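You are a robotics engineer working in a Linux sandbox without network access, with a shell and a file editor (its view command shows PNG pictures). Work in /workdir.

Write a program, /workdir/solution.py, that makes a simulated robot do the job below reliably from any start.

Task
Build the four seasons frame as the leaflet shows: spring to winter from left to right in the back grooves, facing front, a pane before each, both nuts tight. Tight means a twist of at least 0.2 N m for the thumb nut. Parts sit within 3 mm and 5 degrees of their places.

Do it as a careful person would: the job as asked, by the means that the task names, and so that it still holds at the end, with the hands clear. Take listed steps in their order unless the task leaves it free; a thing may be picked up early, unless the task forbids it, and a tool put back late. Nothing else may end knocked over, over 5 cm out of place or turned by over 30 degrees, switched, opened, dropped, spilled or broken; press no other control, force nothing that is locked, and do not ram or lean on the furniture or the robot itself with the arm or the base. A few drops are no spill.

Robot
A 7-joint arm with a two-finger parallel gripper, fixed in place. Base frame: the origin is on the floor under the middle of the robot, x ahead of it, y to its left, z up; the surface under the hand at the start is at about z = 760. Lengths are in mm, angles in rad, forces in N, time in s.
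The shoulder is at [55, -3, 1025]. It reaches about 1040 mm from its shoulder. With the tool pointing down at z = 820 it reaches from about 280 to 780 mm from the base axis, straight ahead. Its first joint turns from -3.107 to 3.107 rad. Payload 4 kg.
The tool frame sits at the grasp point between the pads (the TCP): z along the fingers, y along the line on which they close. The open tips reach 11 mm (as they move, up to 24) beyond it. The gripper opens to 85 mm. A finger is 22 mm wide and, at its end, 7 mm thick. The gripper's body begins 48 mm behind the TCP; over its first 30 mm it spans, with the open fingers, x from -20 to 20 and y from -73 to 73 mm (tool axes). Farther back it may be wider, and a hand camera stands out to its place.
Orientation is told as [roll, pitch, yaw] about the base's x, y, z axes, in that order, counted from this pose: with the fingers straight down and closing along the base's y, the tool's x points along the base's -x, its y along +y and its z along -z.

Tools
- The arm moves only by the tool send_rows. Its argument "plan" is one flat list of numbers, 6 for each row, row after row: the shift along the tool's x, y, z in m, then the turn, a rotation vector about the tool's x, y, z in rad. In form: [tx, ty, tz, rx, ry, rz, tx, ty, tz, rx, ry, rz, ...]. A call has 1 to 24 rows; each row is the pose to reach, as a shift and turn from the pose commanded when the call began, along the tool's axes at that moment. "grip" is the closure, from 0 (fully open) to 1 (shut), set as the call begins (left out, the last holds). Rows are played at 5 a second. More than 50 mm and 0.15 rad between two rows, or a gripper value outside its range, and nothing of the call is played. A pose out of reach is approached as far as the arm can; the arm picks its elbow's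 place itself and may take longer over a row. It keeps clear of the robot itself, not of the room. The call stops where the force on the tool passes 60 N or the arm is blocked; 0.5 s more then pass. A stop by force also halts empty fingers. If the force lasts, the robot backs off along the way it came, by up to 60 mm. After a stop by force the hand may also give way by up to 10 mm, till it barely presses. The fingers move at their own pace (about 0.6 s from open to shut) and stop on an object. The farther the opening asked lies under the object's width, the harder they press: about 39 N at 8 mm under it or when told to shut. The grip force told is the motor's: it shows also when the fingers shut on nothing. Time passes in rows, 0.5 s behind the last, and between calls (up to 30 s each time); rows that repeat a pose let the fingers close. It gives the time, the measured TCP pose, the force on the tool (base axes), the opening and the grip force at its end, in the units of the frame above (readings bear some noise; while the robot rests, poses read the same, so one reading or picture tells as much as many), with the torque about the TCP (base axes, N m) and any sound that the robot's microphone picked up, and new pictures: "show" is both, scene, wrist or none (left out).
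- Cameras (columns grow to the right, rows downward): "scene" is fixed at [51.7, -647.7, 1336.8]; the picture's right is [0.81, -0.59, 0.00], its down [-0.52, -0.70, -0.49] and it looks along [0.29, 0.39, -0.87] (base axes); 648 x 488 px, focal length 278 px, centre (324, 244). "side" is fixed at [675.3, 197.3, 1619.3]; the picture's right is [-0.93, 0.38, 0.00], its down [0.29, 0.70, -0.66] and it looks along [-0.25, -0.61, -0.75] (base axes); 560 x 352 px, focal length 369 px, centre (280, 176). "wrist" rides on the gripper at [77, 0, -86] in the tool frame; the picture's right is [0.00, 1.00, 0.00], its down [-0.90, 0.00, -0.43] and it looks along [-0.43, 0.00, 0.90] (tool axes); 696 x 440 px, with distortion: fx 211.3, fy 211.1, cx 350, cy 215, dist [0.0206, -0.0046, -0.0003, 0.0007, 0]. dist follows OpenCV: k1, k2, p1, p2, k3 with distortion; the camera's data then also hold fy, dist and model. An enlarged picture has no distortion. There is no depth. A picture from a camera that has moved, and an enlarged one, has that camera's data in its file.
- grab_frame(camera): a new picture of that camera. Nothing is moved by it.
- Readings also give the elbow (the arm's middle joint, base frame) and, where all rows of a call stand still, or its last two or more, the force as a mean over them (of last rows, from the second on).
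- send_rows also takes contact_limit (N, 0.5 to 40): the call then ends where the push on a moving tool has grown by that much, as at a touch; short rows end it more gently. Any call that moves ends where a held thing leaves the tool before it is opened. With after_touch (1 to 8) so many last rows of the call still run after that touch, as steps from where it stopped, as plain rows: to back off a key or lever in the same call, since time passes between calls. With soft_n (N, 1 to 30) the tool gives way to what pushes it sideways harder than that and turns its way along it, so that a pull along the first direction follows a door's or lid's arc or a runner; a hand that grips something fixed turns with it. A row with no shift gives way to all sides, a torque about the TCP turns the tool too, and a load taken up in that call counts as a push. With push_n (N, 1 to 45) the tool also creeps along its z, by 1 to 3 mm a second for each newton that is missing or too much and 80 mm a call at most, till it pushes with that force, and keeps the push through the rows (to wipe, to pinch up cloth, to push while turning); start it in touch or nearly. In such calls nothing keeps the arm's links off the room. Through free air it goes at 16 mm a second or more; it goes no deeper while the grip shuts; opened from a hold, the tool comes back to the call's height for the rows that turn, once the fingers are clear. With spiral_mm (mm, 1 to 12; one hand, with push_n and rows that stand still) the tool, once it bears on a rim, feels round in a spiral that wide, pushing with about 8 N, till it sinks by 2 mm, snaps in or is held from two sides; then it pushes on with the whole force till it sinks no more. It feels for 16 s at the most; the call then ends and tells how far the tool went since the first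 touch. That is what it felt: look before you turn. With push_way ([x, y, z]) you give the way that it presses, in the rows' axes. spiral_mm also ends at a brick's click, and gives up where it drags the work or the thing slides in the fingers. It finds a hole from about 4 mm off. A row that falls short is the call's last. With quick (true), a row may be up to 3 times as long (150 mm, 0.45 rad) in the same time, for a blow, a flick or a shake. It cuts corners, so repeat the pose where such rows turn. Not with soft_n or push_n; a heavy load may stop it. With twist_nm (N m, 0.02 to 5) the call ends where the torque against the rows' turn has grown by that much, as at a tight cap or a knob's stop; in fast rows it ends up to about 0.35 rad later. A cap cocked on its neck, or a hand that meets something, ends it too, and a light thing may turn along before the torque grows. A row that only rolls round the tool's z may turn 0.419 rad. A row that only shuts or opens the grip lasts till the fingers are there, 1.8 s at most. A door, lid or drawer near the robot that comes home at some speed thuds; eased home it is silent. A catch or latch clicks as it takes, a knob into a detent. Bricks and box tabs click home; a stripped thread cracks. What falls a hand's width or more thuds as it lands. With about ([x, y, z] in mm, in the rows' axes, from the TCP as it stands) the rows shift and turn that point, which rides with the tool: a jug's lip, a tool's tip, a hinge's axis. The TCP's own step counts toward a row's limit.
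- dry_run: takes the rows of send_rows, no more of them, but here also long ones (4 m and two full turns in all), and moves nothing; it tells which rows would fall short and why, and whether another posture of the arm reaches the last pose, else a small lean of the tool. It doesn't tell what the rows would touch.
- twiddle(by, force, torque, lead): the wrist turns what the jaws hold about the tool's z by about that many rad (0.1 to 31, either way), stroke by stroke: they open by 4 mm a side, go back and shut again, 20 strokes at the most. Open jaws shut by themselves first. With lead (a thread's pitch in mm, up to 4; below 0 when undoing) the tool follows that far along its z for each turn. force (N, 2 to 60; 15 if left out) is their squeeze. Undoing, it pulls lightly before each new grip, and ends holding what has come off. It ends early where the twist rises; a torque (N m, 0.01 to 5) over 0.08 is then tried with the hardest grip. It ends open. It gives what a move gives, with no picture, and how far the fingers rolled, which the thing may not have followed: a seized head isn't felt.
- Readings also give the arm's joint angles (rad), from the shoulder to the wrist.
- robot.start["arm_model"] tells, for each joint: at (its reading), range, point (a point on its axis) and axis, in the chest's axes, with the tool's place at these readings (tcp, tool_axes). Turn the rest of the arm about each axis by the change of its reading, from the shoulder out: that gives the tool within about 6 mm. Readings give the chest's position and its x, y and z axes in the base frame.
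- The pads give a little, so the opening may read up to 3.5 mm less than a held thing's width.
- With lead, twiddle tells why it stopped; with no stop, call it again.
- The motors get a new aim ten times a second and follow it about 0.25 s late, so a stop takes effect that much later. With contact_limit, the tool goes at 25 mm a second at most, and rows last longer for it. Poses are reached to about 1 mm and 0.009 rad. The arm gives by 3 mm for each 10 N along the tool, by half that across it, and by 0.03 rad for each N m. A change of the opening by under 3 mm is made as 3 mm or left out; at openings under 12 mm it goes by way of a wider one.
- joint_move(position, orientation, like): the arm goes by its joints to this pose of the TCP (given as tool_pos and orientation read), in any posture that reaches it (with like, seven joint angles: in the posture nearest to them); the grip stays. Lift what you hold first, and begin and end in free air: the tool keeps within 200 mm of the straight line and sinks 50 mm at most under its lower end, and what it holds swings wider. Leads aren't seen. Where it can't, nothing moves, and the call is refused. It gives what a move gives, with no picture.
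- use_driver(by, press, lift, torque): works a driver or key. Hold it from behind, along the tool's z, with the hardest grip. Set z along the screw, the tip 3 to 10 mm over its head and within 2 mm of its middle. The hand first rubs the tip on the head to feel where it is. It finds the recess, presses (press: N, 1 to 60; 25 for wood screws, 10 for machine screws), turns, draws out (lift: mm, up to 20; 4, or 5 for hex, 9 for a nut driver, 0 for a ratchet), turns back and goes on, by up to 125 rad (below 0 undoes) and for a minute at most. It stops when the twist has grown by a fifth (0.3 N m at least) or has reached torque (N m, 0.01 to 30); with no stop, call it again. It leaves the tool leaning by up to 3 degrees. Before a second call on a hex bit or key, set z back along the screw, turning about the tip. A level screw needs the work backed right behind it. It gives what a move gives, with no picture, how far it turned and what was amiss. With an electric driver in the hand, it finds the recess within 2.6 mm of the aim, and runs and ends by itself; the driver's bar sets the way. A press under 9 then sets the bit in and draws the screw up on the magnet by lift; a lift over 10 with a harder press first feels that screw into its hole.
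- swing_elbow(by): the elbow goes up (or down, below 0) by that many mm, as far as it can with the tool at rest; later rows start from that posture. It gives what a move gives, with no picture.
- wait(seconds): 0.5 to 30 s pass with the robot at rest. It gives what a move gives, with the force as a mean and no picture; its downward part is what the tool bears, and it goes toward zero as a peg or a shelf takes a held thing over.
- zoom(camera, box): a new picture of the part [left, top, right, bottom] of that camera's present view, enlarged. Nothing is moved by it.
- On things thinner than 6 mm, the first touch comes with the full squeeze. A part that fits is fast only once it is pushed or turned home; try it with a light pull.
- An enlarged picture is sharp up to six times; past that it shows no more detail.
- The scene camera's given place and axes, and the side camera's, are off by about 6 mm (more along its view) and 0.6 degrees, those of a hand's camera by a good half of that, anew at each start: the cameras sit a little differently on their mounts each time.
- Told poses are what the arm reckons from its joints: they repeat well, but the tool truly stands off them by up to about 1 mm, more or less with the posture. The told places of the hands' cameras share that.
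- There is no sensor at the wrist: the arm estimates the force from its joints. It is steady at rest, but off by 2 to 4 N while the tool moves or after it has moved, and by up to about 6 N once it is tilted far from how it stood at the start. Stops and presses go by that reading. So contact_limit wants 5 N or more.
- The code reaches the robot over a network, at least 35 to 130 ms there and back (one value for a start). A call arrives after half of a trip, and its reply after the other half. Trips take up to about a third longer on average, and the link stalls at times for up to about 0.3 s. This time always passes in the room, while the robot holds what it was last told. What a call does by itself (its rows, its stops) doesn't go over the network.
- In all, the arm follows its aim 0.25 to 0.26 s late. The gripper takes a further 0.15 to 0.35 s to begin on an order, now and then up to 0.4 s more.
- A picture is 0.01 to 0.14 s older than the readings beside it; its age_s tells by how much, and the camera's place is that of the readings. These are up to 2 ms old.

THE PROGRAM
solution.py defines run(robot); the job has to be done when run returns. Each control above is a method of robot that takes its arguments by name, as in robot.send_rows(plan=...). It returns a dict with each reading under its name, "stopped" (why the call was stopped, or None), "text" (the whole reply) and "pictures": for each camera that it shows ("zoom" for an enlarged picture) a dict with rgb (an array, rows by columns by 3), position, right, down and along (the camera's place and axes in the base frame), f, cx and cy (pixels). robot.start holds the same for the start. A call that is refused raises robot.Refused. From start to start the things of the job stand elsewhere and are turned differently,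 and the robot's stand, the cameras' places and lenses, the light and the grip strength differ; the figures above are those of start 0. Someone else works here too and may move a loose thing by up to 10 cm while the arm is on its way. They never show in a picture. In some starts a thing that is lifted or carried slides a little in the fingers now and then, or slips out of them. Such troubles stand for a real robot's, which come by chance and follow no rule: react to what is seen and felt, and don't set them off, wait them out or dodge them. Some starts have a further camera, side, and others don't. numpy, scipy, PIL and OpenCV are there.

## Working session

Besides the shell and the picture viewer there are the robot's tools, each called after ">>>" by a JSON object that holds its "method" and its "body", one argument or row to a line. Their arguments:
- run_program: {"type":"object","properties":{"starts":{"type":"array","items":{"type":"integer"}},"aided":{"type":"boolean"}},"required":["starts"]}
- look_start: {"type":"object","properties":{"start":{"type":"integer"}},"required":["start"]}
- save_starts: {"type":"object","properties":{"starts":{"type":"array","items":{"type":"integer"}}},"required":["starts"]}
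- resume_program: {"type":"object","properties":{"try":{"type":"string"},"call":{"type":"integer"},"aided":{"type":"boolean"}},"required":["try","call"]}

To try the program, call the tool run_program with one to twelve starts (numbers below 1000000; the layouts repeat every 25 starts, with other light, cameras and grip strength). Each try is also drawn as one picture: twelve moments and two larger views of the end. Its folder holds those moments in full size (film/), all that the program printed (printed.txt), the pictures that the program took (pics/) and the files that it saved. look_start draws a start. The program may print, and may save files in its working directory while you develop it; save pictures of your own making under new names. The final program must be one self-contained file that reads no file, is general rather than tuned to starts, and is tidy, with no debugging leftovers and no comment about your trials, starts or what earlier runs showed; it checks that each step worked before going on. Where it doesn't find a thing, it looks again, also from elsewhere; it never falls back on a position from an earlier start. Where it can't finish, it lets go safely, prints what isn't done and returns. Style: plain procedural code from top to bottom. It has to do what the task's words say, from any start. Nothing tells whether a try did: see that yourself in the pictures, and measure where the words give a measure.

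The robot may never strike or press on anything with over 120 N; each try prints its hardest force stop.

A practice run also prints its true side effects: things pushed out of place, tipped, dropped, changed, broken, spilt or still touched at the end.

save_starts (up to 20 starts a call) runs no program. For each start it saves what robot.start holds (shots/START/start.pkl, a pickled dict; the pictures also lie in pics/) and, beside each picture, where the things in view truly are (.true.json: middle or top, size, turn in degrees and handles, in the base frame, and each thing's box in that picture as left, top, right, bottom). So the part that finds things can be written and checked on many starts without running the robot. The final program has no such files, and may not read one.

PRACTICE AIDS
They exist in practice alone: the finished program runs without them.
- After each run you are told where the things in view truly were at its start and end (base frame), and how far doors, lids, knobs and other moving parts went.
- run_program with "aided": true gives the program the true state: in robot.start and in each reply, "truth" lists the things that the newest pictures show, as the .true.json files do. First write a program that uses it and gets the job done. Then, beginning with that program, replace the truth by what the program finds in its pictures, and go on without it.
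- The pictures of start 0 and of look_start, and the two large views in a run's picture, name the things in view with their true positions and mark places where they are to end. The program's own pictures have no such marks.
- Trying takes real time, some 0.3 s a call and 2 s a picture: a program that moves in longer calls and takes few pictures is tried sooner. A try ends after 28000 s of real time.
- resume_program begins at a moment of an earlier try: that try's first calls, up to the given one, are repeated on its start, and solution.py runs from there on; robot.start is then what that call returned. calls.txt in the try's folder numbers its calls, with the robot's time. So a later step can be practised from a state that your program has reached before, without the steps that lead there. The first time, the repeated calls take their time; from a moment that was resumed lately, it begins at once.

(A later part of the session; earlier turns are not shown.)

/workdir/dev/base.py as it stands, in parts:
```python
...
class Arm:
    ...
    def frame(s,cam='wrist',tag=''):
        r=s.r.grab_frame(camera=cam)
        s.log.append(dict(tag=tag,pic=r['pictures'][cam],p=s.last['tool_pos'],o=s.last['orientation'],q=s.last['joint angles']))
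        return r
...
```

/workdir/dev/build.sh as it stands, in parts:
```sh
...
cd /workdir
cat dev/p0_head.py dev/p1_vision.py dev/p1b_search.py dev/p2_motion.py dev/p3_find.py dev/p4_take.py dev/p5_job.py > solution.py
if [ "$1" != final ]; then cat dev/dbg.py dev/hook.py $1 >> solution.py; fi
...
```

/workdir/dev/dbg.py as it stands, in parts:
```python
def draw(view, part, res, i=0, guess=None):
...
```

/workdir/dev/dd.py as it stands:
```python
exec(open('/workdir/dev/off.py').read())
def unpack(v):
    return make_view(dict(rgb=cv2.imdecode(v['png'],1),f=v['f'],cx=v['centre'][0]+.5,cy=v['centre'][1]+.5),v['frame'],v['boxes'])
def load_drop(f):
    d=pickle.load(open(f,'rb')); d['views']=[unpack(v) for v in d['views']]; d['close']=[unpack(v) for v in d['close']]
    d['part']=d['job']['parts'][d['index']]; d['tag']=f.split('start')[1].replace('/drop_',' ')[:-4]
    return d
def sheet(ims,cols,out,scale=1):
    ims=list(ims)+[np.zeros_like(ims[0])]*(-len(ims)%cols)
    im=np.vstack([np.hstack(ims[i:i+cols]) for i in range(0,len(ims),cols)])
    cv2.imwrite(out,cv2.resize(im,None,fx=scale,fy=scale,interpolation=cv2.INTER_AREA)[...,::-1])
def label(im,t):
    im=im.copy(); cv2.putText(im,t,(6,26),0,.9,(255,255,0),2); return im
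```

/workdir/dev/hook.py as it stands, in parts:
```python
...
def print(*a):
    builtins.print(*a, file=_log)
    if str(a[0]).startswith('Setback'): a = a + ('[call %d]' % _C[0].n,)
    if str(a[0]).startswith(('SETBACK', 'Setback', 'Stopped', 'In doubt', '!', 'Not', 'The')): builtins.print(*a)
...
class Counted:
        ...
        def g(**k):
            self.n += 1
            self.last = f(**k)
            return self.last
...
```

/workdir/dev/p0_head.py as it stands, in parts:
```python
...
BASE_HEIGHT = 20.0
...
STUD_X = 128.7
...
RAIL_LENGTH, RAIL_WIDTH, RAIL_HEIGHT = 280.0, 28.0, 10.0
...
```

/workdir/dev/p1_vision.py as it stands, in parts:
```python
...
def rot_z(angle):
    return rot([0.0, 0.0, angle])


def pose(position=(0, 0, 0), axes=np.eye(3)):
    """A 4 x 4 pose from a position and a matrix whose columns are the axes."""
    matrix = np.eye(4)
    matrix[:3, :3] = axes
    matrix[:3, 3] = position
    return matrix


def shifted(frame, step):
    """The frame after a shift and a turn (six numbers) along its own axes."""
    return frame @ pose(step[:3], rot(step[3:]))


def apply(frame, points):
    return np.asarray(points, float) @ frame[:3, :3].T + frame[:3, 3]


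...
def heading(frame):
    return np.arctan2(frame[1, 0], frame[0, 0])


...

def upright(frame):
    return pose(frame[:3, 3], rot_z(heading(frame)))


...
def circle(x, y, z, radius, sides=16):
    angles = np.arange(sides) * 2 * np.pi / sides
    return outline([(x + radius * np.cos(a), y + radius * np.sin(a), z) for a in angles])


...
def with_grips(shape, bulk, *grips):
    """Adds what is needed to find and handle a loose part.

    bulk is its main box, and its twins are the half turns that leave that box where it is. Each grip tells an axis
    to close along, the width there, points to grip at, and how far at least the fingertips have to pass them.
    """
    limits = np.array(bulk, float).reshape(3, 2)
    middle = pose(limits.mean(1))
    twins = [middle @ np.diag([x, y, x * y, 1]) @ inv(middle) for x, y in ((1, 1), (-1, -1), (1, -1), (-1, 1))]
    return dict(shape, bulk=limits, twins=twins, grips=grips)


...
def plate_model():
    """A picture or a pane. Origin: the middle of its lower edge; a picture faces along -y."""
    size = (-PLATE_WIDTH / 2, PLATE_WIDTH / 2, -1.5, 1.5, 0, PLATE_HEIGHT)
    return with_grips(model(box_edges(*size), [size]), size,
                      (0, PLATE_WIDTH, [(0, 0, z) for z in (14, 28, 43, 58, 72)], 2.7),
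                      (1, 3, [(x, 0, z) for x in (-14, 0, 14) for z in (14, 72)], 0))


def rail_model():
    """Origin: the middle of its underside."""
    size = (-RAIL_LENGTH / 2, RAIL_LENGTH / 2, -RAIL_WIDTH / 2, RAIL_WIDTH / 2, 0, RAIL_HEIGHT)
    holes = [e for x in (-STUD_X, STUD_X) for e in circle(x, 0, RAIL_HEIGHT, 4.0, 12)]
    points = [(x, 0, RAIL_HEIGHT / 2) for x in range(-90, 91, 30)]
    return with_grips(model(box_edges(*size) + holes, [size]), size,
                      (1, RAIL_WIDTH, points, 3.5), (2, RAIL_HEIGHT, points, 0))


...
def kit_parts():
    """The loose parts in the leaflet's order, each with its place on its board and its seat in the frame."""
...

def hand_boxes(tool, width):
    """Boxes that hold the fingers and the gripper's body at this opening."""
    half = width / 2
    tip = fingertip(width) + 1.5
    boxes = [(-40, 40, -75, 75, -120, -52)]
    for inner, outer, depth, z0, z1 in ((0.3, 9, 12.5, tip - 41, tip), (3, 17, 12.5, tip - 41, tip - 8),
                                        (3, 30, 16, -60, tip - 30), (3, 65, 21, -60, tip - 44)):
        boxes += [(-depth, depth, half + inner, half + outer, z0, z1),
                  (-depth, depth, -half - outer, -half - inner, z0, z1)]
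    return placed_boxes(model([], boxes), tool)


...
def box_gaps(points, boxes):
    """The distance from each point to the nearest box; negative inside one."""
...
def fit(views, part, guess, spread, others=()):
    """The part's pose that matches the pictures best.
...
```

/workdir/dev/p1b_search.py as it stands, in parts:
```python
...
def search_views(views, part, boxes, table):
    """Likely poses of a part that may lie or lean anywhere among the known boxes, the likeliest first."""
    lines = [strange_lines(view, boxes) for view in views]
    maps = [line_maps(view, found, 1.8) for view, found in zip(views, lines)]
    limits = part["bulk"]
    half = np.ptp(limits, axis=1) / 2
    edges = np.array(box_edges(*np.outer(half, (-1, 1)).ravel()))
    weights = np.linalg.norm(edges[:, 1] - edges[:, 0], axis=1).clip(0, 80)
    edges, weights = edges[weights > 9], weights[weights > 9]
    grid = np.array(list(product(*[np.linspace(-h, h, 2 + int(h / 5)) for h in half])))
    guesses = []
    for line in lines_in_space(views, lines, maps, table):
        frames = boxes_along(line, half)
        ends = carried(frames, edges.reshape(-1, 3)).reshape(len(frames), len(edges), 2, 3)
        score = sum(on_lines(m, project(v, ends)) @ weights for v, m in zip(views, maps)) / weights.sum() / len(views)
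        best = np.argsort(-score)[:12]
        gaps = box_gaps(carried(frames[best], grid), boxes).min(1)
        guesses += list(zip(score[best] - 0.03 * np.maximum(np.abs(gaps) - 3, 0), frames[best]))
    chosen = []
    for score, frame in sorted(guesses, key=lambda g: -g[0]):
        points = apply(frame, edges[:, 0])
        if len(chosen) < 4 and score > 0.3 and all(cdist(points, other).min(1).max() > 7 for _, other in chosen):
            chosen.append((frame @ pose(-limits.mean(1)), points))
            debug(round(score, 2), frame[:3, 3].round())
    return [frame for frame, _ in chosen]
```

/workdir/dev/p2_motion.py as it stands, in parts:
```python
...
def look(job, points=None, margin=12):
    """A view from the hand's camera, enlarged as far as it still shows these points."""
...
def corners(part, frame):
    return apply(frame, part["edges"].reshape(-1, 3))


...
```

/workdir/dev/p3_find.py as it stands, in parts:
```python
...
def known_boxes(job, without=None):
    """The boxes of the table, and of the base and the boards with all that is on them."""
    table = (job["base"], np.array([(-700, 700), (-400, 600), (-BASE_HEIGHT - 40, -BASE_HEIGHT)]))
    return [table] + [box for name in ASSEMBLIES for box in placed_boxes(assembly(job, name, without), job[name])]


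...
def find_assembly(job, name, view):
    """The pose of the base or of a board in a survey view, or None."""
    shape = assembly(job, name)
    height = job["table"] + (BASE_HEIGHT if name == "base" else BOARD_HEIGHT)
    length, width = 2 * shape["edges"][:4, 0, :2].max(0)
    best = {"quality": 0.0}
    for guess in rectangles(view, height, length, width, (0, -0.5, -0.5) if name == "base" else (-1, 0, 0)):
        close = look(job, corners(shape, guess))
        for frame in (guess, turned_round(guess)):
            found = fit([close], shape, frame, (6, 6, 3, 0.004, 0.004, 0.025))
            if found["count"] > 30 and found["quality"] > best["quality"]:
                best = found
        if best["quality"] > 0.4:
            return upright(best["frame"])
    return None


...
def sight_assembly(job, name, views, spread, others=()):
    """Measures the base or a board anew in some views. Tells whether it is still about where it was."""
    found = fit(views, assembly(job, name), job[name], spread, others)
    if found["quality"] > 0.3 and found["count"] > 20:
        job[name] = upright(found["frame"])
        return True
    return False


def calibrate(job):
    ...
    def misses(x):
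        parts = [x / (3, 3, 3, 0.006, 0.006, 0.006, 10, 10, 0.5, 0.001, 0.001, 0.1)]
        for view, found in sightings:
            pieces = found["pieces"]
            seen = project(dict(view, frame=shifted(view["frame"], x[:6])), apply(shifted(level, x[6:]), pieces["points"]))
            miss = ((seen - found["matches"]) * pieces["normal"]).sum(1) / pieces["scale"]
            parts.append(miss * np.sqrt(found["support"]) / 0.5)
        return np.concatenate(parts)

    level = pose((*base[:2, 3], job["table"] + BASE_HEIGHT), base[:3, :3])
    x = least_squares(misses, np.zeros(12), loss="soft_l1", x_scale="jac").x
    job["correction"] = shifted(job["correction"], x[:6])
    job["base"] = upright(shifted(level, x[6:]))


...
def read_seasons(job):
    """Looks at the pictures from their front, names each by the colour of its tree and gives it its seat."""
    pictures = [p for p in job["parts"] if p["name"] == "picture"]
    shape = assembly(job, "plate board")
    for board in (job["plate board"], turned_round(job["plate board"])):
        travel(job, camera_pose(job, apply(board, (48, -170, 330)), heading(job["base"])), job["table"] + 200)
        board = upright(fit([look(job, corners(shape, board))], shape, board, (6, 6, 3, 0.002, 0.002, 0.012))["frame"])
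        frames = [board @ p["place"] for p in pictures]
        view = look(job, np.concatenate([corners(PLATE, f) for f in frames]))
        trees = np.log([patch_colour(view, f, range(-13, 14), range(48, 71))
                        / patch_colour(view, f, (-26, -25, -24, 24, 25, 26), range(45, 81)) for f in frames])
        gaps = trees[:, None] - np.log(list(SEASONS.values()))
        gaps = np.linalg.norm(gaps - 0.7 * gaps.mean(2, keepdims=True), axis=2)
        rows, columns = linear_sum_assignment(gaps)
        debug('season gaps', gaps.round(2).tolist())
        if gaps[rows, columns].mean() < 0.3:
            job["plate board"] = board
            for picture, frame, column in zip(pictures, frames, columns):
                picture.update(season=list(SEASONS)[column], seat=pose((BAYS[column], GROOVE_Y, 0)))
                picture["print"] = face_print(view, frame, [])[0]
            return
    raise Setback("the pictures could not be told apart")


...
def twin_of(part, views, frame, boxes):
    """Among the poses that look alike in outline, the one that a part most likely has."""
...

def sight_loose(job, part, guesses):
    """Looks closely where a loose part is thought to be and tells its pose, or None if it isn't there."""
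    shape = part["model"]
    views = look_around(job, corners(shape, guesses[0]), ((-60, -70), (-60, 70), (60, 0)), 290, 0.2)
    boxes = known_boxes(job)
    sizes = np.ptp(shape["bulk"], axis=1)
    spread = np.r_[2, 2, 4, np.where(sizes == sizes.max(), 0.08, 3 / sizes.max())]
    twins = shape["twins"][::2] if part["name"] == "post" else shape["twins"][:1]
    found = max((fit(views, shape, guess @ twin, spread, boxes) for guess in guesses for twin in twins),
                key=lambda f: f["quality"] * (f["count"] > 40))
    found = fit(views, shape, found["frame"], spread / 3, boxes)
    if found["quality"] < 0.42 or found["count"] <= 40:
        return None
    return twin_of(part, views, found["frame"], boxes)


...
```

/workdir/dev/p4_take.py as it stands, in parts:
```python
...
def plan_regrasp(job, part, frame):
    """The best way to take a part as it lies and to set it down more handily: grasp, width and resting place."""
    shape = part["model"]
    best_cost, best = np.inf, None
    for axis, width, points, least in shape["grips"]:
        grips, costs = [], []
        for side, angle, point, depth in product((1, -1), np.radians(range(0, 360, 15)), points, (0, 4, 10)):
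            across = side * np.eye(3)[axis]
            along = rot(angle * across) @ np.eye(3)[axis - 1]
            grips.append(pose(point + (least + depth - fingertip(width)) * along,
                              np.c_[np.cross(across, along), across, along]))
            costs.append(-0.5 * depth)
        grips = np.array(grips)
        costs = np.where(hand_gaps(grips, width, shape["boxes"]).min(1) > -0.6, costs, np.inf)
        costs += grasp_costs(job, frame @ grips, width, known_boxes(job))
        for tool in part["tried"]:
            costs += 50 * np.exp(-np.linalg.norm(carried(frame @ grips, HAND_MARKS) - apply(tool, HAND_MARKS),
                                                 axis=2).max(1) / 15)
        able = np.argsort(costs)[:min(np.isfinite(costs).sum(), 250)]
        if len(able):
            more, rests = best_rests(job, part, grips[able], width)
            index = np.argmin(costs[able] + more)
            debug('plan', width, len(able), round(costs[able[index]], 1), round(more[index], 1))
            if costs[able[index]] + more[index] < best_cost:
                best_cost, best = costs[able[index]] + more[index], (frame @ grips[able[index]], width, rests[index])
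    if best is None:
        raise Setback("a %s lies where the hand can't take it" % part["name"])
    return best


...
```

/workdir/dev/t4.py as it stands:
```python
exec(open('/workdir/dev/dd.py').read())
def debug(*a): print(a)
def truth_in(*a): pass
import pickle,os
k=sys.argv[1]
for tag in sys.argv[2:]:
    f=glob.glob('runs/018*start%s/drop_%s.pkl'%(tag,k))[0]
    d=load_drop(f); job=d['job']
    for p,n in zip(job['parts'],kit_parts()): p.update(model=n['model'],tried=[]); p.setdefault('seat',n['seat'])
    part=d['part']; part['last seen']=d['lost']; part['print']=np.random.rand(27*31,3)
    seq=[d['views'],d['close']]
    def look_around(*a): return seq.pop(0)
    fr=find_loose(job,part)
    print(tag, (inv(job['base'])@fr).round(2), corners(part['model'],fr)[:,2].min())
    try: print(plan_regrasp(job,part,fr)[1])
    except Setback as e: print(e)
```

```bash
cd /workdir && python3 - <<'EOF'
import re
p='dev/p3_find.py'; s=open(p).read()
s=s.replace('''def sight_loose(job, part, guesses):''','''def resting(shape, frame, boxes):
    """The nearest pose in which a part touches the boxes around it without sinking into them."""
    def misses(step):
        gaps = box_gaps(apply(shifted(frame, step), bulk_points(shape)), boxes)
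        return np.r_[step / (1, 1, 1, 0.03, 0.03, 0.03), 3 * np.minimum(gaps, 0), 3 * np.clip(gaps.min(), 0, 4)]

    return shifted(frame, least_squares(misses, np.zeros(6), max_nfev=15).x)


def sight_loose(job, part, guesses):''')
s=s.replace('''    return twin_of(part, views, found["frame"], boxes)
''','''    return resting(shape, twin_of(part, views, found["frame"], boxes), boxes)
''')
open(p,'w').write(s)
p='dev/p1_vision.py'; s=open(p).read()
s=s.replace('''def hand_boxes(tool, width):''','''def bulk_points(shape):
    """A grid of points that fills a part's main box."""
    return np.array(list(product(*[np.linspace(low, high, 2 + int((high - low) / 10)) for low, high in shape["bulk"]])))


def hand_boxes(tool, width):''')
open(p,'w').write(s)
p='dev/p1b_search.py'; s=open(p).read()
s=s.replace('''    grid = np.array(list(product(*[np.linspace(-h, h, 2 + int(h / 5)) for h in half])))
''','''    grid = bulk_points(part) - limits.mean(1)
''')
open(p,'w').write(s)
EOF
python3 dev/t4.py pane 105 114 203 207 2>&1 | grep -v float64
cat > dev/t5.py <<'EOF'
exec(open('/workdir/dev/dd.py').read())
def debug(*a): pass
ims=[]
k=sys.argv[1]
for tag in sys.argv[2:]:
    d=load_drop(glob.glob('runs/018*start%s/drop_%s.pkl'%(tag,k))[0]); job=d['job']
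    for p,n in zip(job['parts'],kit_parts()): p.update(model=n['model'],tried=[]); p.setdefault('seat',n['seat'])
    part=d['part']; shape=part['model']; boxes=known_boxes(job)
    gs=search_views(d['views'],shape,boxes,job['table'])
    sizes = np.ptp(shape["bulk"], axis=1)
    spread = np.r_[2, 2, 4, np.where(sizes == sizes.max(), 0.08, 3 / sizes.max())]
    R=[fit(d['close'],shape,g@t,spread,boxes) for g in gs for t in shape['twins'][::2]]
    print(tag,d['truth'][0]['centre'],[(round(r['quality'],2),r['count'],apply(r['frame'],(0,0,51) if k=='post' else (0,0,5)).round().tolist(), r['frame'][:3,2].round(1).tolist()) for r in R])
    r=max(R,key=lambda r:r['quality'])
    ims+=[draw(v,shape,r,i) for i,v in enumerate(d['close'])]
sheet(ims,3,'/tmp/a.png',0.8)
EOF
python3 dev/t5.py post 202
```

```text
('found', 'pane', None)
105 [[ -0.13   0.    -0.99  49.67]
 [ -0.99  -0.02   0.13 -81.77]
 [ -0.02   1.     0.   -18.06]
 [  0.     0.     0.     1.  ]] 758.7297019570235
56.0
('found', 'pane', None)
114 [[  -1.     -0.      0.01  -19.63]
 [   0.01   -0.01    1.   -131.53]
 [  -0.      1.      0.01  -18.53]
 [   0.      0.      0.      1.  ]] 759.8630590829897
56.0
('found', 'pane', None)
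203 [[   0.98    0.16   -0.08 -144.51]
 [  -0.09    0.     -1.    -46.39]
 [  -0.16    0.99    0.01  -14.14]
 [   0.      0.      0.      1.  ]] 758.8038245583704
a pane lies where the hand can't take it
('found', 'pane', None)
207 [[ -0.71   0.01  -0.71 102.66]
 [ -0.71  -0.     0.71  87.67]
 [  0.01   1.     0.01 -18.38]
 [  0.     0.     0.     1.  ]] 760.0799077809125
56.0
202 [467.0, -432.0, 767.0] [(np.float64(0.66), 382, [476.0, -440.0, 768.0], [-0.8, 0.6, 0.0]), (np.float64(0.66), 401, [466.0, -431.0, 768.0], [0.8, -0.6, -0.0]), (np.float64(0.3), 366, [467.0, -430.0, 779.0], [-0.8, 0.6, 0.0]), (np.float64(0.34), 373, [453.0, -425.0, 779.0], [0.8, -0.6, -0.0]), (np.float64(0.3), 345, [477.0, -435.0, 768.0], [-0.8, 0.6, -0.0]), (np.float64(0.32), 298, [462.0, -435.0, 764.0], [0.8, -0.6, -0.0]), (np.float64(0.66), 382, [476.0, -440.0, 768.0], [-0.8, 0.6, 0.0]), (np.float64(0.66), 401, [466.0, -431.0, 768.0], [0.8, -0.6, -0.0])]
```

View /tmp/a.png

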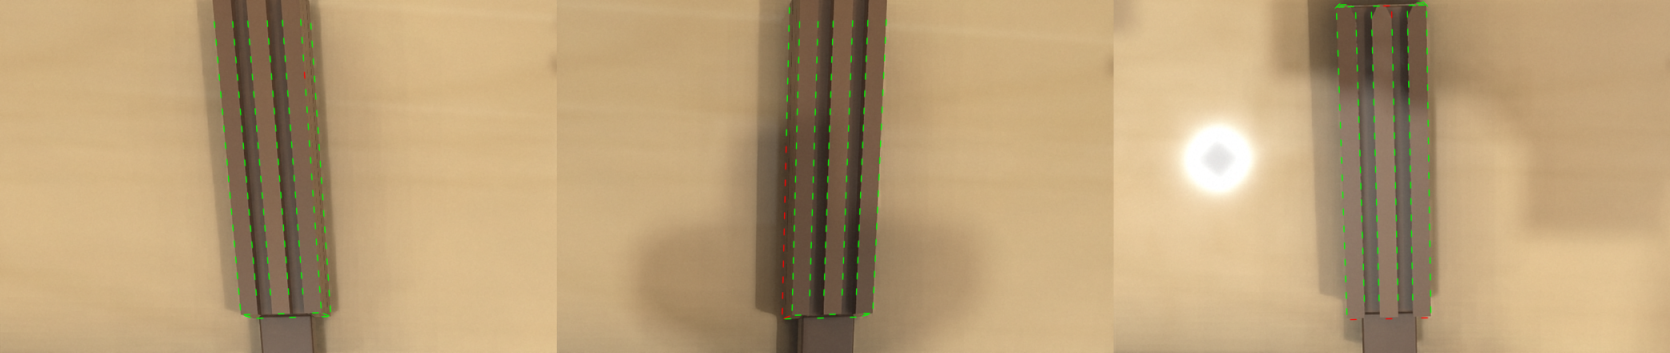

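```bash
cd /workdir && python3 - <<'EOF'
p='dev/p3_find.py'; s=open(p).read()
s=s.replace('''    def misses(step):
        gaps = box_gaps(apply(shifted(frame, step), bulk_points(shape)), boxes)
        return np.r_[step / (1, 1, 1, 0.03, 0.03, 0.03), 3 * np.minimum(gaps, 0), 3 * np.clip(gaps.min(), 0, 4)]

    return shifted(frame, least_squares(misses, np.zeros(6), max_nfev=15).x)
''','''    spread = np.array([1, 1, 1, 0.03, 0.03, 0.03])
    points = bulk_points(shape)

    def misses(step):
        gaps = box_gaps(apply(shifted(frame, step * spread), points), boxes)
        return np.r_[step, 3 * np.minimum(gaps, 0), 3 * np.clip(gaps.min(), 0, 4)]

    return shifted(frame, least_squares(misses, np.zeros(6), max_nfev=30).x * spread)
''')
s=s.replace('''    views = look_around(job, corners(shape, guesses[0]), ((-60, -70), (-60, 70), (60, 0)), 290, 0.2)
''','''    zone = np.concatenate([corners(shape, guesses[0] @ twin) for twin in shape["twins"]])
    views = look_around(job, zone, ((-60, -70), (-60, 70), (60, 0)), 290, 0.2)
''')
s=s.replace('''                key=lambda f: f["quality"] * (f["count"] > 40))
''','''                key=lambda f: f["quality"] ** 2 * f["count"])
''')
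s=s.replace('''    if found["quality"] < 0.42 or found["count"] <= 40:''','''    if found["quality"] < (0.3 if part["name"] == "rail" else 0.42) or found["count"] < 40:''')
open(p,'w').write(s)
EOF
python3 dev/t4.py pane 105 203 2>&1 | grep -v float64; python3 dev/t5.py pane 203; python3 dev/t5.py rail 203 207 215 | cut -c1-400
```

```text
('found', 'pane', None)
105 [[ -0.13   0.    -0.99  49.67]
 [ -0.99  -0.02   0.13 -81.77]
 [ -0.02   1.     0.   -18.06]
 [  0.     0.     0.     1.  ]] 758.729702172117
56.0
('found', 'pane', None)
203 [[   0.98    0.16   -0.08 -144.51]
 [  -0.09    0.     -1.    -46.39]
 [  -0.16    0.99    0.01  -14.14]
 [   0.      0.      0.      1.  ]] 758.8038246424337
a pane lies where the hand can't take it
203 [547.0, -232.0, 766.0] [(np.float64(0.57), 203, [522.0, -203.0, 765.0], [0.6, -0.8, -0.0]), (np.float64(0.57), 203, [571.0, -261.0, 764.0], [-0.6, 0.8, 0.0]), (np.float64(0.57), 204, [522.0, -203.0, 766.0], [0.6, -0.8, -0.0]), (np.float64(0.58), 204, [571.0, -261.0, 764.0], [-0.6, 0.8, 0.0]), (np.float64(0.57), 204, [571.0, -261.0, 764.0], [-0.6, 0.8, 0.0]), (np.float64(0.57), 203, [522.0, -203.0, 765.0], [0.6, -0.8, -0.0]), (np.float64(0.57), 202, [522.0, -203.0, 765.0], [0.6, -0.8, -0.0]), (np.float64(0.57), 203, [571.0, -261.0, 764.0], [-0.6, 0.8, 0.0])]
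203 [265.0, -647.0, 781.0] [(np.float64(0.38), 253, [265.0, -647.0, 779.0], [-0.0, -0.0, 1.0]), (np.float64(0.38), 182, [265.0, -647.0, 779.0], [0.0, 0.0, -1.0]), (np.float64(0.38), 253, [265.0, -647.0, 780.0], [-0.0, -0.0, 1.0]), (np.float64(0.37), 205, [265.0, -647.0, 779.0], [0.0, 0.0, -1.0]), (np.float64(0.3), 250, [265.0, -646.0, 778.0], [-0.1, -0.0, 1.0]), (np.float64(0.33), 204, [265.0, -64
207 [201.0, -577.0, 781.0] [(np.float64(0.37), 211, [202.0, -577.0, 781.0], [-0.1, -0.0, 1.0]), (np.float64(0.36), 174, [202.0, -577.0, 781.0], [0.1, 0.0, -1.0]), (np.float64(0.36), 210, [202.0, -577.0, 782.0], [-0.0, -0.1, 1.0]), (np.float64(0.35), 174, [202.0, -577.0, 782.0], [0.0, 0.1, -1.0]), (np.float64(0.35), 210, [202.0, -577.0, 781.0], [-0.1, -0.0, 1.0]), (np.float64(0.34), 172, [201.0, -5
215 [224.0, -602.0, 778.0] [(np.float64(0.41), 191, [223.0, -602.0, 776.0], [0.0, 0.0, 1.0]), (np.float64(0.38), 173, [223.0, -602.0, 776.0], [-0.0, -0.0, -1.0]), (np.float64(0.41), 191, [223.0, -602.0, 776.0], [-0.0, 0.0, 1.0]), (np.float64(0.4), 150, [222.0, -600.0, 776.0], [0.0, -0.0, -1.0]), (np.float64(0.43), 209, [223.0, -602.0, 776.0], [-0.1, 0.0, 1.0]), (np.float64(0.43), 172, [223.0, -602
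```

View /tmp/a.png

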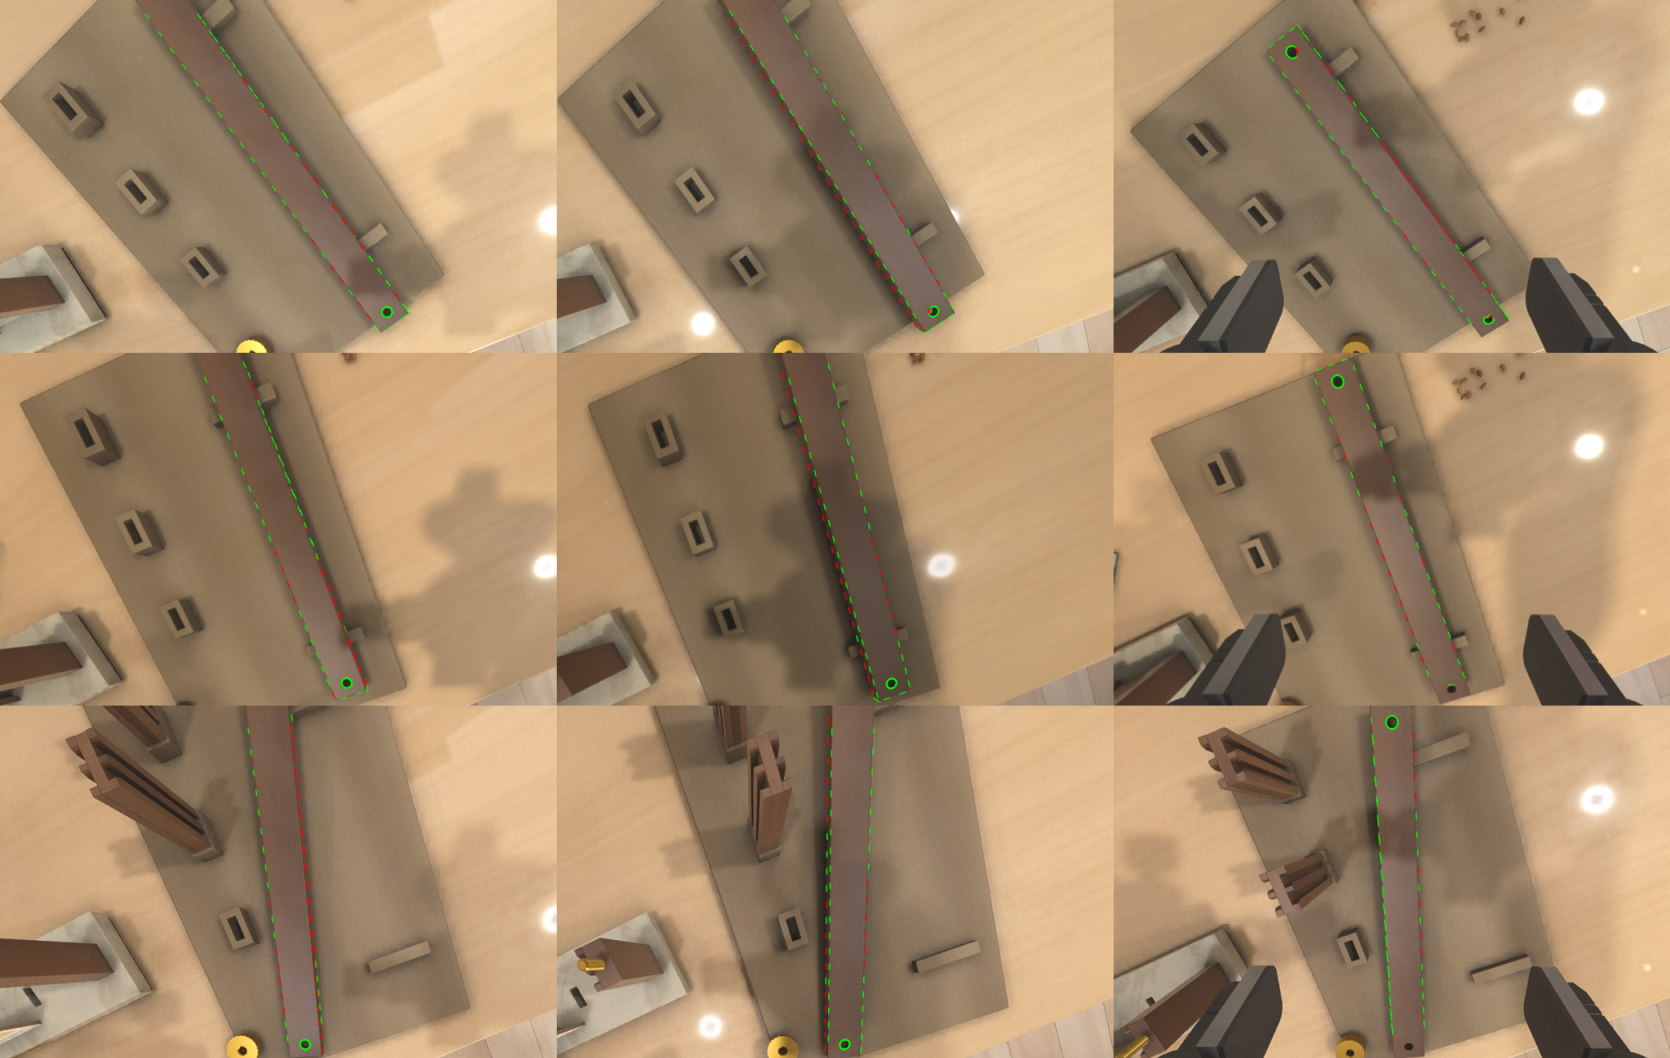

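```bash
cd /workdir && python3 dev/t5.py pane 105 203 >/dev/null; cat >> dev/t4.py <<'EOF'
    g=box_gaps(apply(fr,bulk_points(part['model'])),known_boxes(job)); print(np.sort(g)[:8].round(1), job['base'][2,3], job['plate board'][2,3], job['post board'][2,3], job['table'])
EOF
python3 dev/t4.py pane 105 203 2>&1 | grep -v float64 | grep -v '^ '
```

```text
('found', 'pane', None)
105 [[ -0.13   0.    -0.99  49.67]
56.0
[-0.  -0.   0.   0.1  0.1  0.1  0.2  0.2] 778.7764079693492 767.0580751390191 766.4669182943198 760.0
('found', 'pane', None)
203 [[   0.98    0.16   -0.08 -144.51]
a pane lies where the hand can't take it
[-0.1  0.1  0.2  0.4  0.5  0.6  0.8  0.9] 778.8556392862886 766.1084349534063 765.4051976436656 760.0
```

View /tmp/a.png

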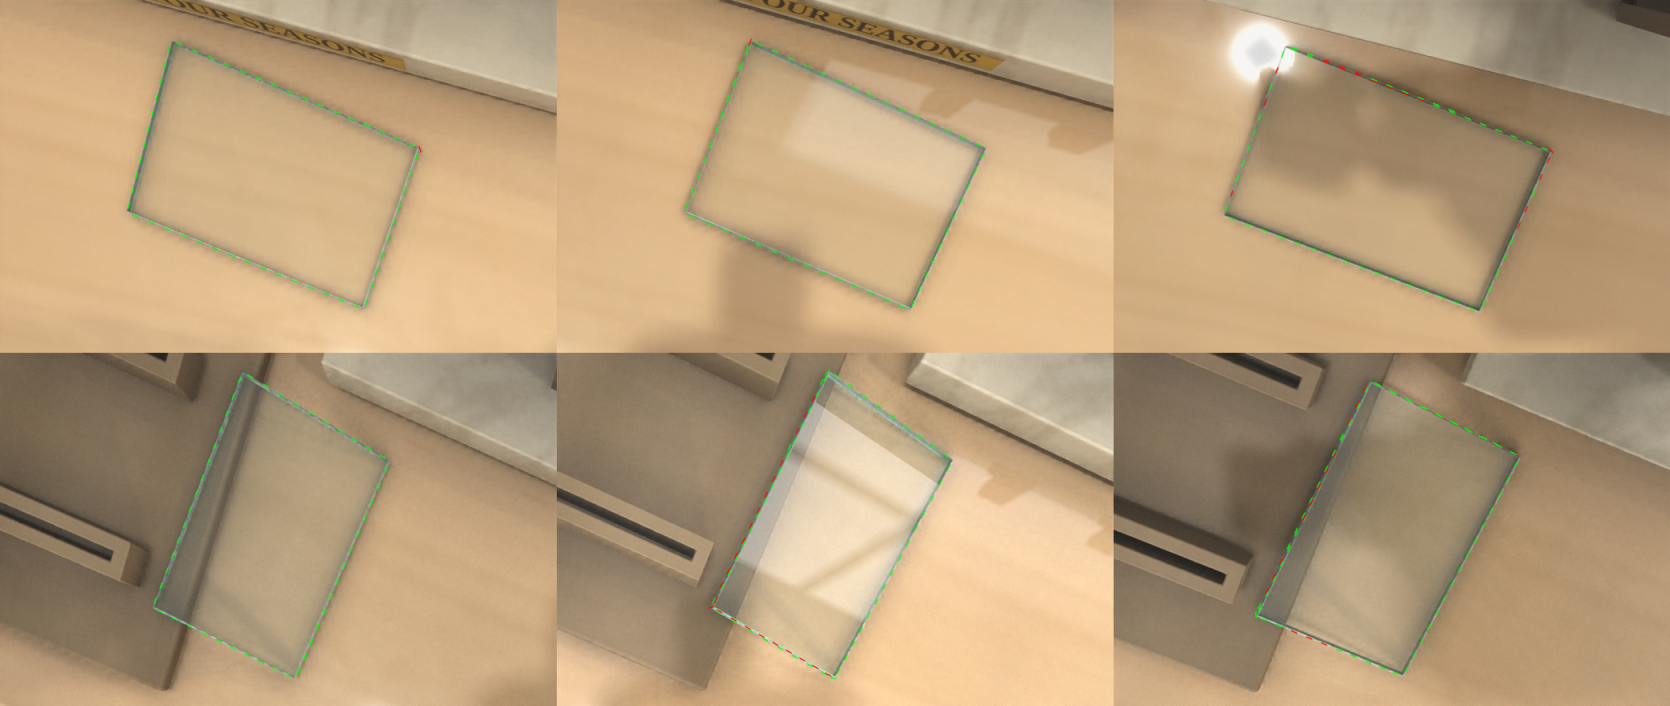

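```bash
cd /workdir && python3 - <<'EOF'
p='dev/p3_find.py'; s=open(p).read()
s=s.replace('''            return upright(best["frame"])
''','''            return levelled(best["frame"], height)
''')
s=s.replace('''        job[name] = upright(found["frame"])
''','''        job[name] = levelled(found["frame"], job[name][2, 3])
''')
s=s.replace('''    level = pose((*base[:2, 3], job["table"] + BASE_HEIGHT), base[:3, :3])
''','')
s=s.replace('apply(shifted(level, x[6:]), pieces["points"])','apply(shifted(base, x[6:]), pieces["points"])')
s=s.replace('''    job["base"] = upright(shifted(level, x[6:]))''','''    job["base"] = levelled(shifted(base, x[6:]), base[2, 3])''')
s=s.replace('''        board = upright(fit([look(job, corners(shape, board))], shape, board, (6, 6, 3, 0.002, 0.002, 0.012))["frame"])
''','''        board = fit([look(job, corners(shape, board))], shape, board, (6, 6, 3, 0.002, 0.002, 0.012))["frame"]
''')
s=s.replace('''            job["plate board"] = board
''','''            job["plate board"] = levelled(board, job["plate board"][2, 3])
''')
open(p,'w').write(s)
p='dev/p0_head.py'; s=open(p).read()
p='dev/p1_vision.py'; s=open(p).read()
s=s.replace('''def upright(frame):
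    return pose(frame[:3, 3], rot_z(heading(frame)))
''','''def levelled(frame, height):
    return pose((*frame[:2, 3], height), rot_z(heading(frame)))
''')
s=s.replace('(14, 28, 43, 58, 72)], 2.7)','(14, 28, 43, 58, 72)], 1.5)')
open(p,'w').write(s)
p='dev/p4_take.py'; s=open(p).read()
s=s.replace('points, (0, 4, 10)):','points, (0, 1.2, 5, 11)):')
open(p,'w').write(s)
p='dev/dd.py'; s=open(p).read()
s=s.replace("    return d\n","    for n,z in (('base',780),('post board',768),('plate board',768)): d['job'][n][2,3]=z\n    return d\n",1)
open(p,'w').write(s)
EOF
grep -n "upright(" dev/p*.py; grep -n 'job\["table"\]' dev/p*.py | wc -l; nproc
(python3 dev/t3.py pane > /tmp/o1 2>&1 & python3 dev/t3.py picture > /tmp/o2 2>&1 & python3 dev/t3.py post > /tmp/o3 2>&1 & python3 dev/t3.py rail > /tmp/o4 2>&1; wait); cat /tmp/o[1-4] | sed 's/np.float64//g' | cut -c1-190
```

```text
21
2
105 pane err [0.1 1.  0.8] tilt 89/90 q0.42 n231 9s | w 56.0 [-0.  0. -1.] -> [-323. -127.   74.] [-0.1  1.  -0. ] (3, (3.1), (19.7)) 2s
109 pane err [ 0.  -0.1 -0.2] tilt 35/36 q0.45 n116 10s | w 56.0 [-0.   0.2 -1. ] -> [-313. -114.  -12.] [-0.1  0.7 -0.7] (108, (-5.3), (4.9)) 3s
110 pane err [1.3 0.9 0.5] tilt 34/34 q0.45 n147 9s | w 56.0 [-0.  -0.1 -1. ] -> [-248. -111.  -12.] [ 0.   0.5 -0.9] (173, (-4.4), (2.2)) 4s
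114 pane err [ 0.  -0.5  0.8] tilt 89/90 q0.39 n244 10s | w 56.0 [ 0.  0. -1.] -> [-318. -122.   74.] [ 0.  1. -0.] (12, (-0.6), (19.7)) 1s
202 pane err [-1.6 -0.2 -0.1] tilt 6/7 q0.46 n128 3s USUAL
203 pane err [-0.7 -0.5  0.1] tilt 89/89 q0.33 n215 6s | w 56.0 [-0.1 -0.  -1. ] -> [-221. -118.  -12.] [ 0.  1. -0.] (3, (0.2), (25.1)) 1s
207 pane err [-0.1  0.1  1. ] tilt 89/90 q0.47 n236 5s | w 56.0 [-0. -0. -1.] -> [-250. -107.   74.] [ 0.1  1.  -0. ] (16, (-0.6), (26.0)) 1s
215 pane err [-0.8 -1.4  0.1] tilt 34/36 q0.17 n140 4s | w 56.0 [-0.  -0.1 -1. ] -> [-231. -100.  -12.] [-0.  -0.5 -0.9] (172, (-3.8), (2.2)) 1s
216 pane err [ 8.7 -6.3 -0.1] tilt 3/1 q0.08 n113 3s USUAL
220 pane err [0.2 0.9 0.3] tilt 32/33 q0.44 n154 3s | w 3 [-0.  0. -1.] -> [-223.  -83.  -12.] [ 0.5  0.  -0.9] (71, (-5.5), (2.2)) 2s
222 pane err [ 0.8  0.3 -0.3] tilt 77/102 q0.37 n195 3s | w 56.0 [ 0.  -0.3 -1. ] -> [-223.  -84.  -12.] [ 0.  1. -0.] (10, (-0.0), (19.7)) 0s
224 pane err [-0.6  0.3  0. ] tilt 0/0 q0.65 n147 3s | w 56.0 [ 0.  0. -1.] -> [-230. -115.  -12.] [ 0.  0. -1.] (153, (-5.5), (0.0)) 2s
109 picture err [ 0.1 -0.8  0.1] tilt 89/90 q0.56 n199 13s | w 3 [ 0.  -0.1 -1. ] -> [-219. -103.  -12.] [-1.  -0.1  0. ] (50, (-4.9), (21.1)) 3s
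110 picture err [1.2 0.2 0. ] tilt 1/1 q0.58 n152 8s USUAL
114 picture err [ 7.1 -8.4 -0.1] tilt 2/0 q0.01 n135 11s USUAL
202 picture err [4.2 7.  2.3] tilt 29/17 q0.19 n144 8s | w 3 [ 0.3  0.  -1. ] -> [-236. -116.  -12.] [ 0.3  0.  -1. ] (250, (-5.0), (0.5)) 4s
215 picture err [-0.1 -0.3 -0. ] tilt 0/1 q0.43 n186 6s USUAL
216 picture err [ 1.3 -0.8  0. ] tilt 1/1 q0.47 n153 5s USUAL
222 picture err [0.4 0.2 0. ] tilt 1/2 q0.39 n136 4s USUAL
224 picture err [-1.  -0.4  2.2] tilt 100/102 q0.40 n216 4s | w 56.0 [ 0.1  0.8 -0.6] -> [-230. -115.  -12.] [ 0.   0.7 -0.7] (91, (6.9), (4.9)) 1s
110 post err [ 1.  -0.1 -0.4] tilt 86/86 q0.64 n375 14s | w 24 [-0.2 -0.  -1. ] -> [-90. -78. -20.] [ 0.5  0.8 -0.3] (72, (-5.2), (13.7)) 3s
202 post err [-1.3  1.1  0.3] tilt 90/90 q0.63 n400 14s | w 24 [ 0.  -0.3 -1. ] -> [-90. -78. -20.] [-0.8  0.5 -0.3] (54, (4.2), (13.7)) 5s
215 post err [ 0.2  0.2 -0. ] tilt 0/0 q0.43 n179 10s USUAL
224 post err [ 0.2 -0.1  0.1] tilt 101/101 q0.53 n402 8s | w 24 [ 0.2  0.3 -0.9] -> [-58. -88. -13.] [ 0.5 -0.  -0.9] (19, (0.3), (62.2)) 1s
105 rail err [0.8 1.2 0.3] tilt 3/178 q0.41 n258 30s USUAL
109 rail err [-0.  -0.4 -0.8] tilt 3/0 q0.46 n241 22s USUAL
114 rail err [ 4.7 -9.3  0.9] tilt 3/0 q0.43 n175 15s | w 28.0 [-0.  -0.3 -1. ] -> [373.  17.  -4.] [-0.1  0.3 -1. ] (94, (-1.9), (0.5)) 1s
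203 rail err [-0.   0.7 -1.2] tilt 3/0 q0.28 n251 8s USUAL
207 rail err [0.8 0.2 0.6] tilt 2/0 q0.36 n210 7s USUAL
215 rail err [-1.1  0.3 -2. ] tilt 1/2 q0.39 n189 7s USUAL
216 rail err [ 0.6  0.2 -0.6] tilt 11/10 q0.26 n160 8s | w 28.0 [ 0.2 -0.  -1. ] -> [336.   5.  -4.] [-0.  0. -1.] (11, (-0.3), (0.0)) 0s
220 rail err [ 0.8 -0.1  0.2] tilt 13/11 q0.50 n174 8s | w 28.0 [-0.2  0.  -1. ] -> [326.   5.  -4.] [ 0. -0. -1.] (208, (-2.0), (0.0)) 1s
222 rail err [-0.3  0.1  6.3] tilt 4/173 q0.24 n136 8s USUAL
224 rail err [-1.  -0.4  1.1] tilt 4/180 q0.62 n148 7s USUAL
```

```bash
cd /workdir && python3 - <<'EOF'
p='dev/p3_find.py'; s=open(p).read()
s=s.replace('''    """The nearest pose in which a part touches the boxes around it without sinking into them."""
''','''    """The nearest pose in which a part touches the table, base or board close under it without sinking in."""
    slabs = [box for box in boxes if np.ptp(box[1], axis=1)[:2].min() > 60]
''')
s=s.replace("gaps = box_gaps(apply(shifted(frame, step * spread), points), boxes)","gaps = box_gaps(apply(shifted(frame, step * spread), points), slabs)")
open(p,'w').write(s)
EOF
(python3 dev/t3.py pane picture > /tmp/o1 2>&1 & python3 dev/t3.py rail > /tmp/o4 2>&1; wait); cat /tmp/o[14] | sed 's/np.float64//g' | cut -c1-75
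```

```text
105 pane err [0.1 1.  0.8] tilt 89/90 q0.42 n231 3s | w 56.0 [-0.  0. -1.] 
109 pane err [-0.1 -0.2 -0.3] tilt 36/36 q0.43 n120 3s | w 56.0 [-0.   0.2 
110 pane err [0.9 0.9 0.5] tilt 33/34 q0.53 n156 3s | w 56.0 [-0.  -0.1 -1.
114 pane err [ 0.  -0.5  0.8] tilt 89/90 q0.39 n244 3s | w 56.0 [ 0.  0. -1
202 pane err [-1.6 -0.2 -0.1] tilt 6/7 q0.46 n128 2s USUAL
203 pane err [-0.7 -0.5  0.1] tilt 89/89 q0.33 n215 3s | w 56.0 [-0.1 -0.  
207 pane err [-0.1  0.1  1. ] tilt 89/90 q0.47 n236 3s | w 56.0 [-0. -0. -1
215 pane err [-0.1 -0.6  0. ] tilt 35/36 q0.33 n146 2s | w 56.0 [-0.   0.2 
216 pane err [ 1.6  0.5 -0. ] tilt 0/1 q0.37 n100 3s USUAL
220 pane err [0.2 0.9 0.3] tilt 32/33 q0.44 n154 3s | w 3 [-0.  0. -1.] -> 
222 pane err [ 0.8  0.3 -0.3] tilt 77/102 q0.37 n195 3s | w 56.0 [ 0.  -0.3
224 pane err [-0.6  0.3  0. ] tilt 0/0 q0.65 n147 3s | w 56.0 [ 0.  0. -1.]
109 picture err [ 0.1 -0.8  0.1] tilt 89/90 q0.56 n199 3s | w 3 [ 0.  -0.1 
110 picture err [ 1.2  0.1 -0.5] tilt 1/1 q0.64 n125 3s USUAL
114 picture err [ 0.2 -1.   0. ] tilt 0/0 q0.62 n115 3s USUAL
202 picture err [-1.6  0.5  0.4] tilt 17/17 q0.52 n121 3s | w 3 [ 0. -0. -1
215 picture err [-0.1 -0.3 -0. ] tilt 0/1 q0.43 n186 3s USUAL
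216 picture err [ 1.3 -0.8  0. ] tilt 1/1 q0.47 n153 3s USUAL
222 picture err [0.4 0.2 0. ] tilt 1/2 q0.39 n136 4s USUAL
224 picture err [-1.  -0.4  2.2] tilt 100/102 q0.40 n216 3s | w 56.0 [ 0.1 
105 rail err [ 0.8  1.1 -0.5] tilt 3/178 q0.40 n259 8s USUAL
109 rail err [ 0.  -0.5 -0.8] tilt 3/0 q0.51 n241 8s USUAL
114 rail err [ 4.7 -9.3  0.9] tilt 3/0 q0.43 n175 9s | w 28.0 [-0.  -0.3 -1
203 rail err [ 0.3  0.5 -1.5] tilt 3/0 q0.40 n229 8s USUAL
207 rail err [ 0.7  0.2 -0.2] tilt 3/0 q0.38 n209 8s USUAL
215 rail err [-1.   0.2 -2. ] tilt 1/2 q0.41 n189 8s USUAL
216 rail err [ 0.6  0.2 -0.6] tilt 11/10 q0.26 n160 9s | w 28.0 [ 0.2 -0.  
220 rail err [ 0.8 -0.1  0. ] tilt 13/11 q0.49 n174 9s | w 28.0 [-0.2  0.  
222 rail err [-0.3  0.1  6.3] tilt 4/173 q0.24 n136 8s USUAL
224 rail err [-1.  -0.4  1.1] tilt 4/180 q0.62 n148 8s USUAL
```

```bash
cd /workdir && python3 - <<'EOF'
p='dev/p1_vision.py'; s=open(p).read()
s=s.replace('''for x in (-STUD_X, STUD_X) for e in circle(x, 0, RAIL_HEIGHT, 4.0, 12)]''','''for x in (-STUD_X, STUD_X) for z in (0, RAIL_HEIGHT) for e in circle(x, 0, z, 4.0, 12)]''')
open(p,'w').write(s)
p='dev/p3_find.py'; s=open(p).read()
s=s.replace('''    spread = np.r_[2, 2, 4, np.where(sizes == sizes.max(), 0.08, 3 / sizes.max())]
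''','''    spread = np.r_[np.maximum(3, sizes / 45), np.where(sizes == sizes.max(), 0.08, 3 / sizes.max())]
''')
open(p,'w').write(s)
EOF
(python3 dev/t3.py pane picture post > /tmp/o1 2>&1 & python3 dev/t3.py rail > /tmp/o4 2>&1; wait); cat /tmp/o[14] | sed 's/np.float64//g' | cut -c1-55;  python3 dev/t5.py rail 114 222 | cut -c1-100
```

```text
105 pane err [0.1 1.  0.8] tilt 89/90 q0.42 n231 3s | w
109 pane err [-0.2 -0.1 -0.3] tilt 35/36 q0.45 n117 3s 
110 pane err [0.9 0.9 0.5] tilt 33/34 q0.53 n156 4s | w
114 pane err [ 0.  -0.5  0.8] tilt 89/90 q0.39 n244 3s 
202 pane err [-1.6 -0.2 -0.1] tilt 6/7 q0.46 n128 3s US
203 pane err [-0.7 -0.5  0.1] tilt 89/89 q0.33 n215 3s 
207 pane err [-0.1  0.1  1. ] tilt 89/90 q0.47 n236 4s 
215 pane err [-0.1 -0.6  0. ] tilt 35/36 q0.33 n146 3s 
216 pane err [ 1.6  0.5 -0. ] tilt 0/1 q0.36 n100 3s US
220 pane err [0.2 0.9 0.3] tilt 32/33 q0.44 n154 3s | w
222 pane err [ 0.8  0.3 -0.3] tilt 77/102 q0.37 n195 3s
224 pane err [-0.6  0.3  0. ] tilt 0/0 q0.65 n147 3s | 
109 picture err [ 0.1 -0.8  0.1] tilt 89/90 q0.56 n199 
110 picture err [ 1.2  0.1 -0.5] tilt 1/1 q0.64 n125 2s
114 picture err [ 0.2 -1.   0. ] tilt 0/0 q0.62 n115 3s
202 picture err [-1.7  0.5  0.4] tilt 17/17 q0.52 n121 
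215 picture err [-0.1 -0.3 -0. ] tilt 0/1 q0.43 n186 3s
216 picture err [ 1.3 -0.8  0. ] tilt 1/1 q0.47 n153 4s
222 picture err [0.4 0.2 0. ] tilt 1/2 q0.39 n136 4s US
224 picture err [-1.  -0.4  2.2] tilt 100/102 q0.41 n21
110 post err [ 1.  -0.1 -0.3] tilt 86/86 q0.64 n376 4s 
202 post err [-1.3  1.1  0.3] tilt 90/90 q0.63 n400 4s 
215 post err [-0.  -0.  -1.2] tilt 0/0 q0.64 n160 3s US
224 post err [ 0.2 -0.1  0.1] tilt 101/101 q0.53 n402 4
105 rail err [ 0.8  1.1 -0.5] tilt 3/178 q0.41 n259 9s 
109 rail err [-0.  -0.5 -0.8] tilt 3/0 q0.51 n241 9s US
114 rail err [ 3.4 -7.1  0.9] tilt 3/0 q0.43 n165 11s |
203 rail err [ 0.3  0.5 -1.5] tilt 3/0 q0.40 n229 9s US
207 rail err [ 0.7  0.2 -0.3] tilt 3/0 q0.38 n209 10s U
215 rail err [-1.   0.2 -2. ] tilt 1/2 q0.41 n189 8s US
216 rail err [ 0.6  0.2 -0.6] tilt 11/10 q0.26 n160 10s
220 rail err [ 0.9 -0.5  0. ] tilt 13/11 q0.50 n173 10s
222 rail err [-0.3  0.1  6.3] tilt 4/173 q0.24 n136 9s 
224 rail err [-3.8  5.7  1.2] tilt 5/180 q0.59 n153 10s
114 [328.0, -474.0, 785.0] [(np.float64(0.57), 149, [328.0, -475.0, 784.0], [0.1, 0.0, 1.0]), (np.fl
222 [341.0, -272.0, 769.0] [(np.float64(0.61), 126, [341.0, -271.0, 769.0], [0.0, -0.1, -1.0]), (np.
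```

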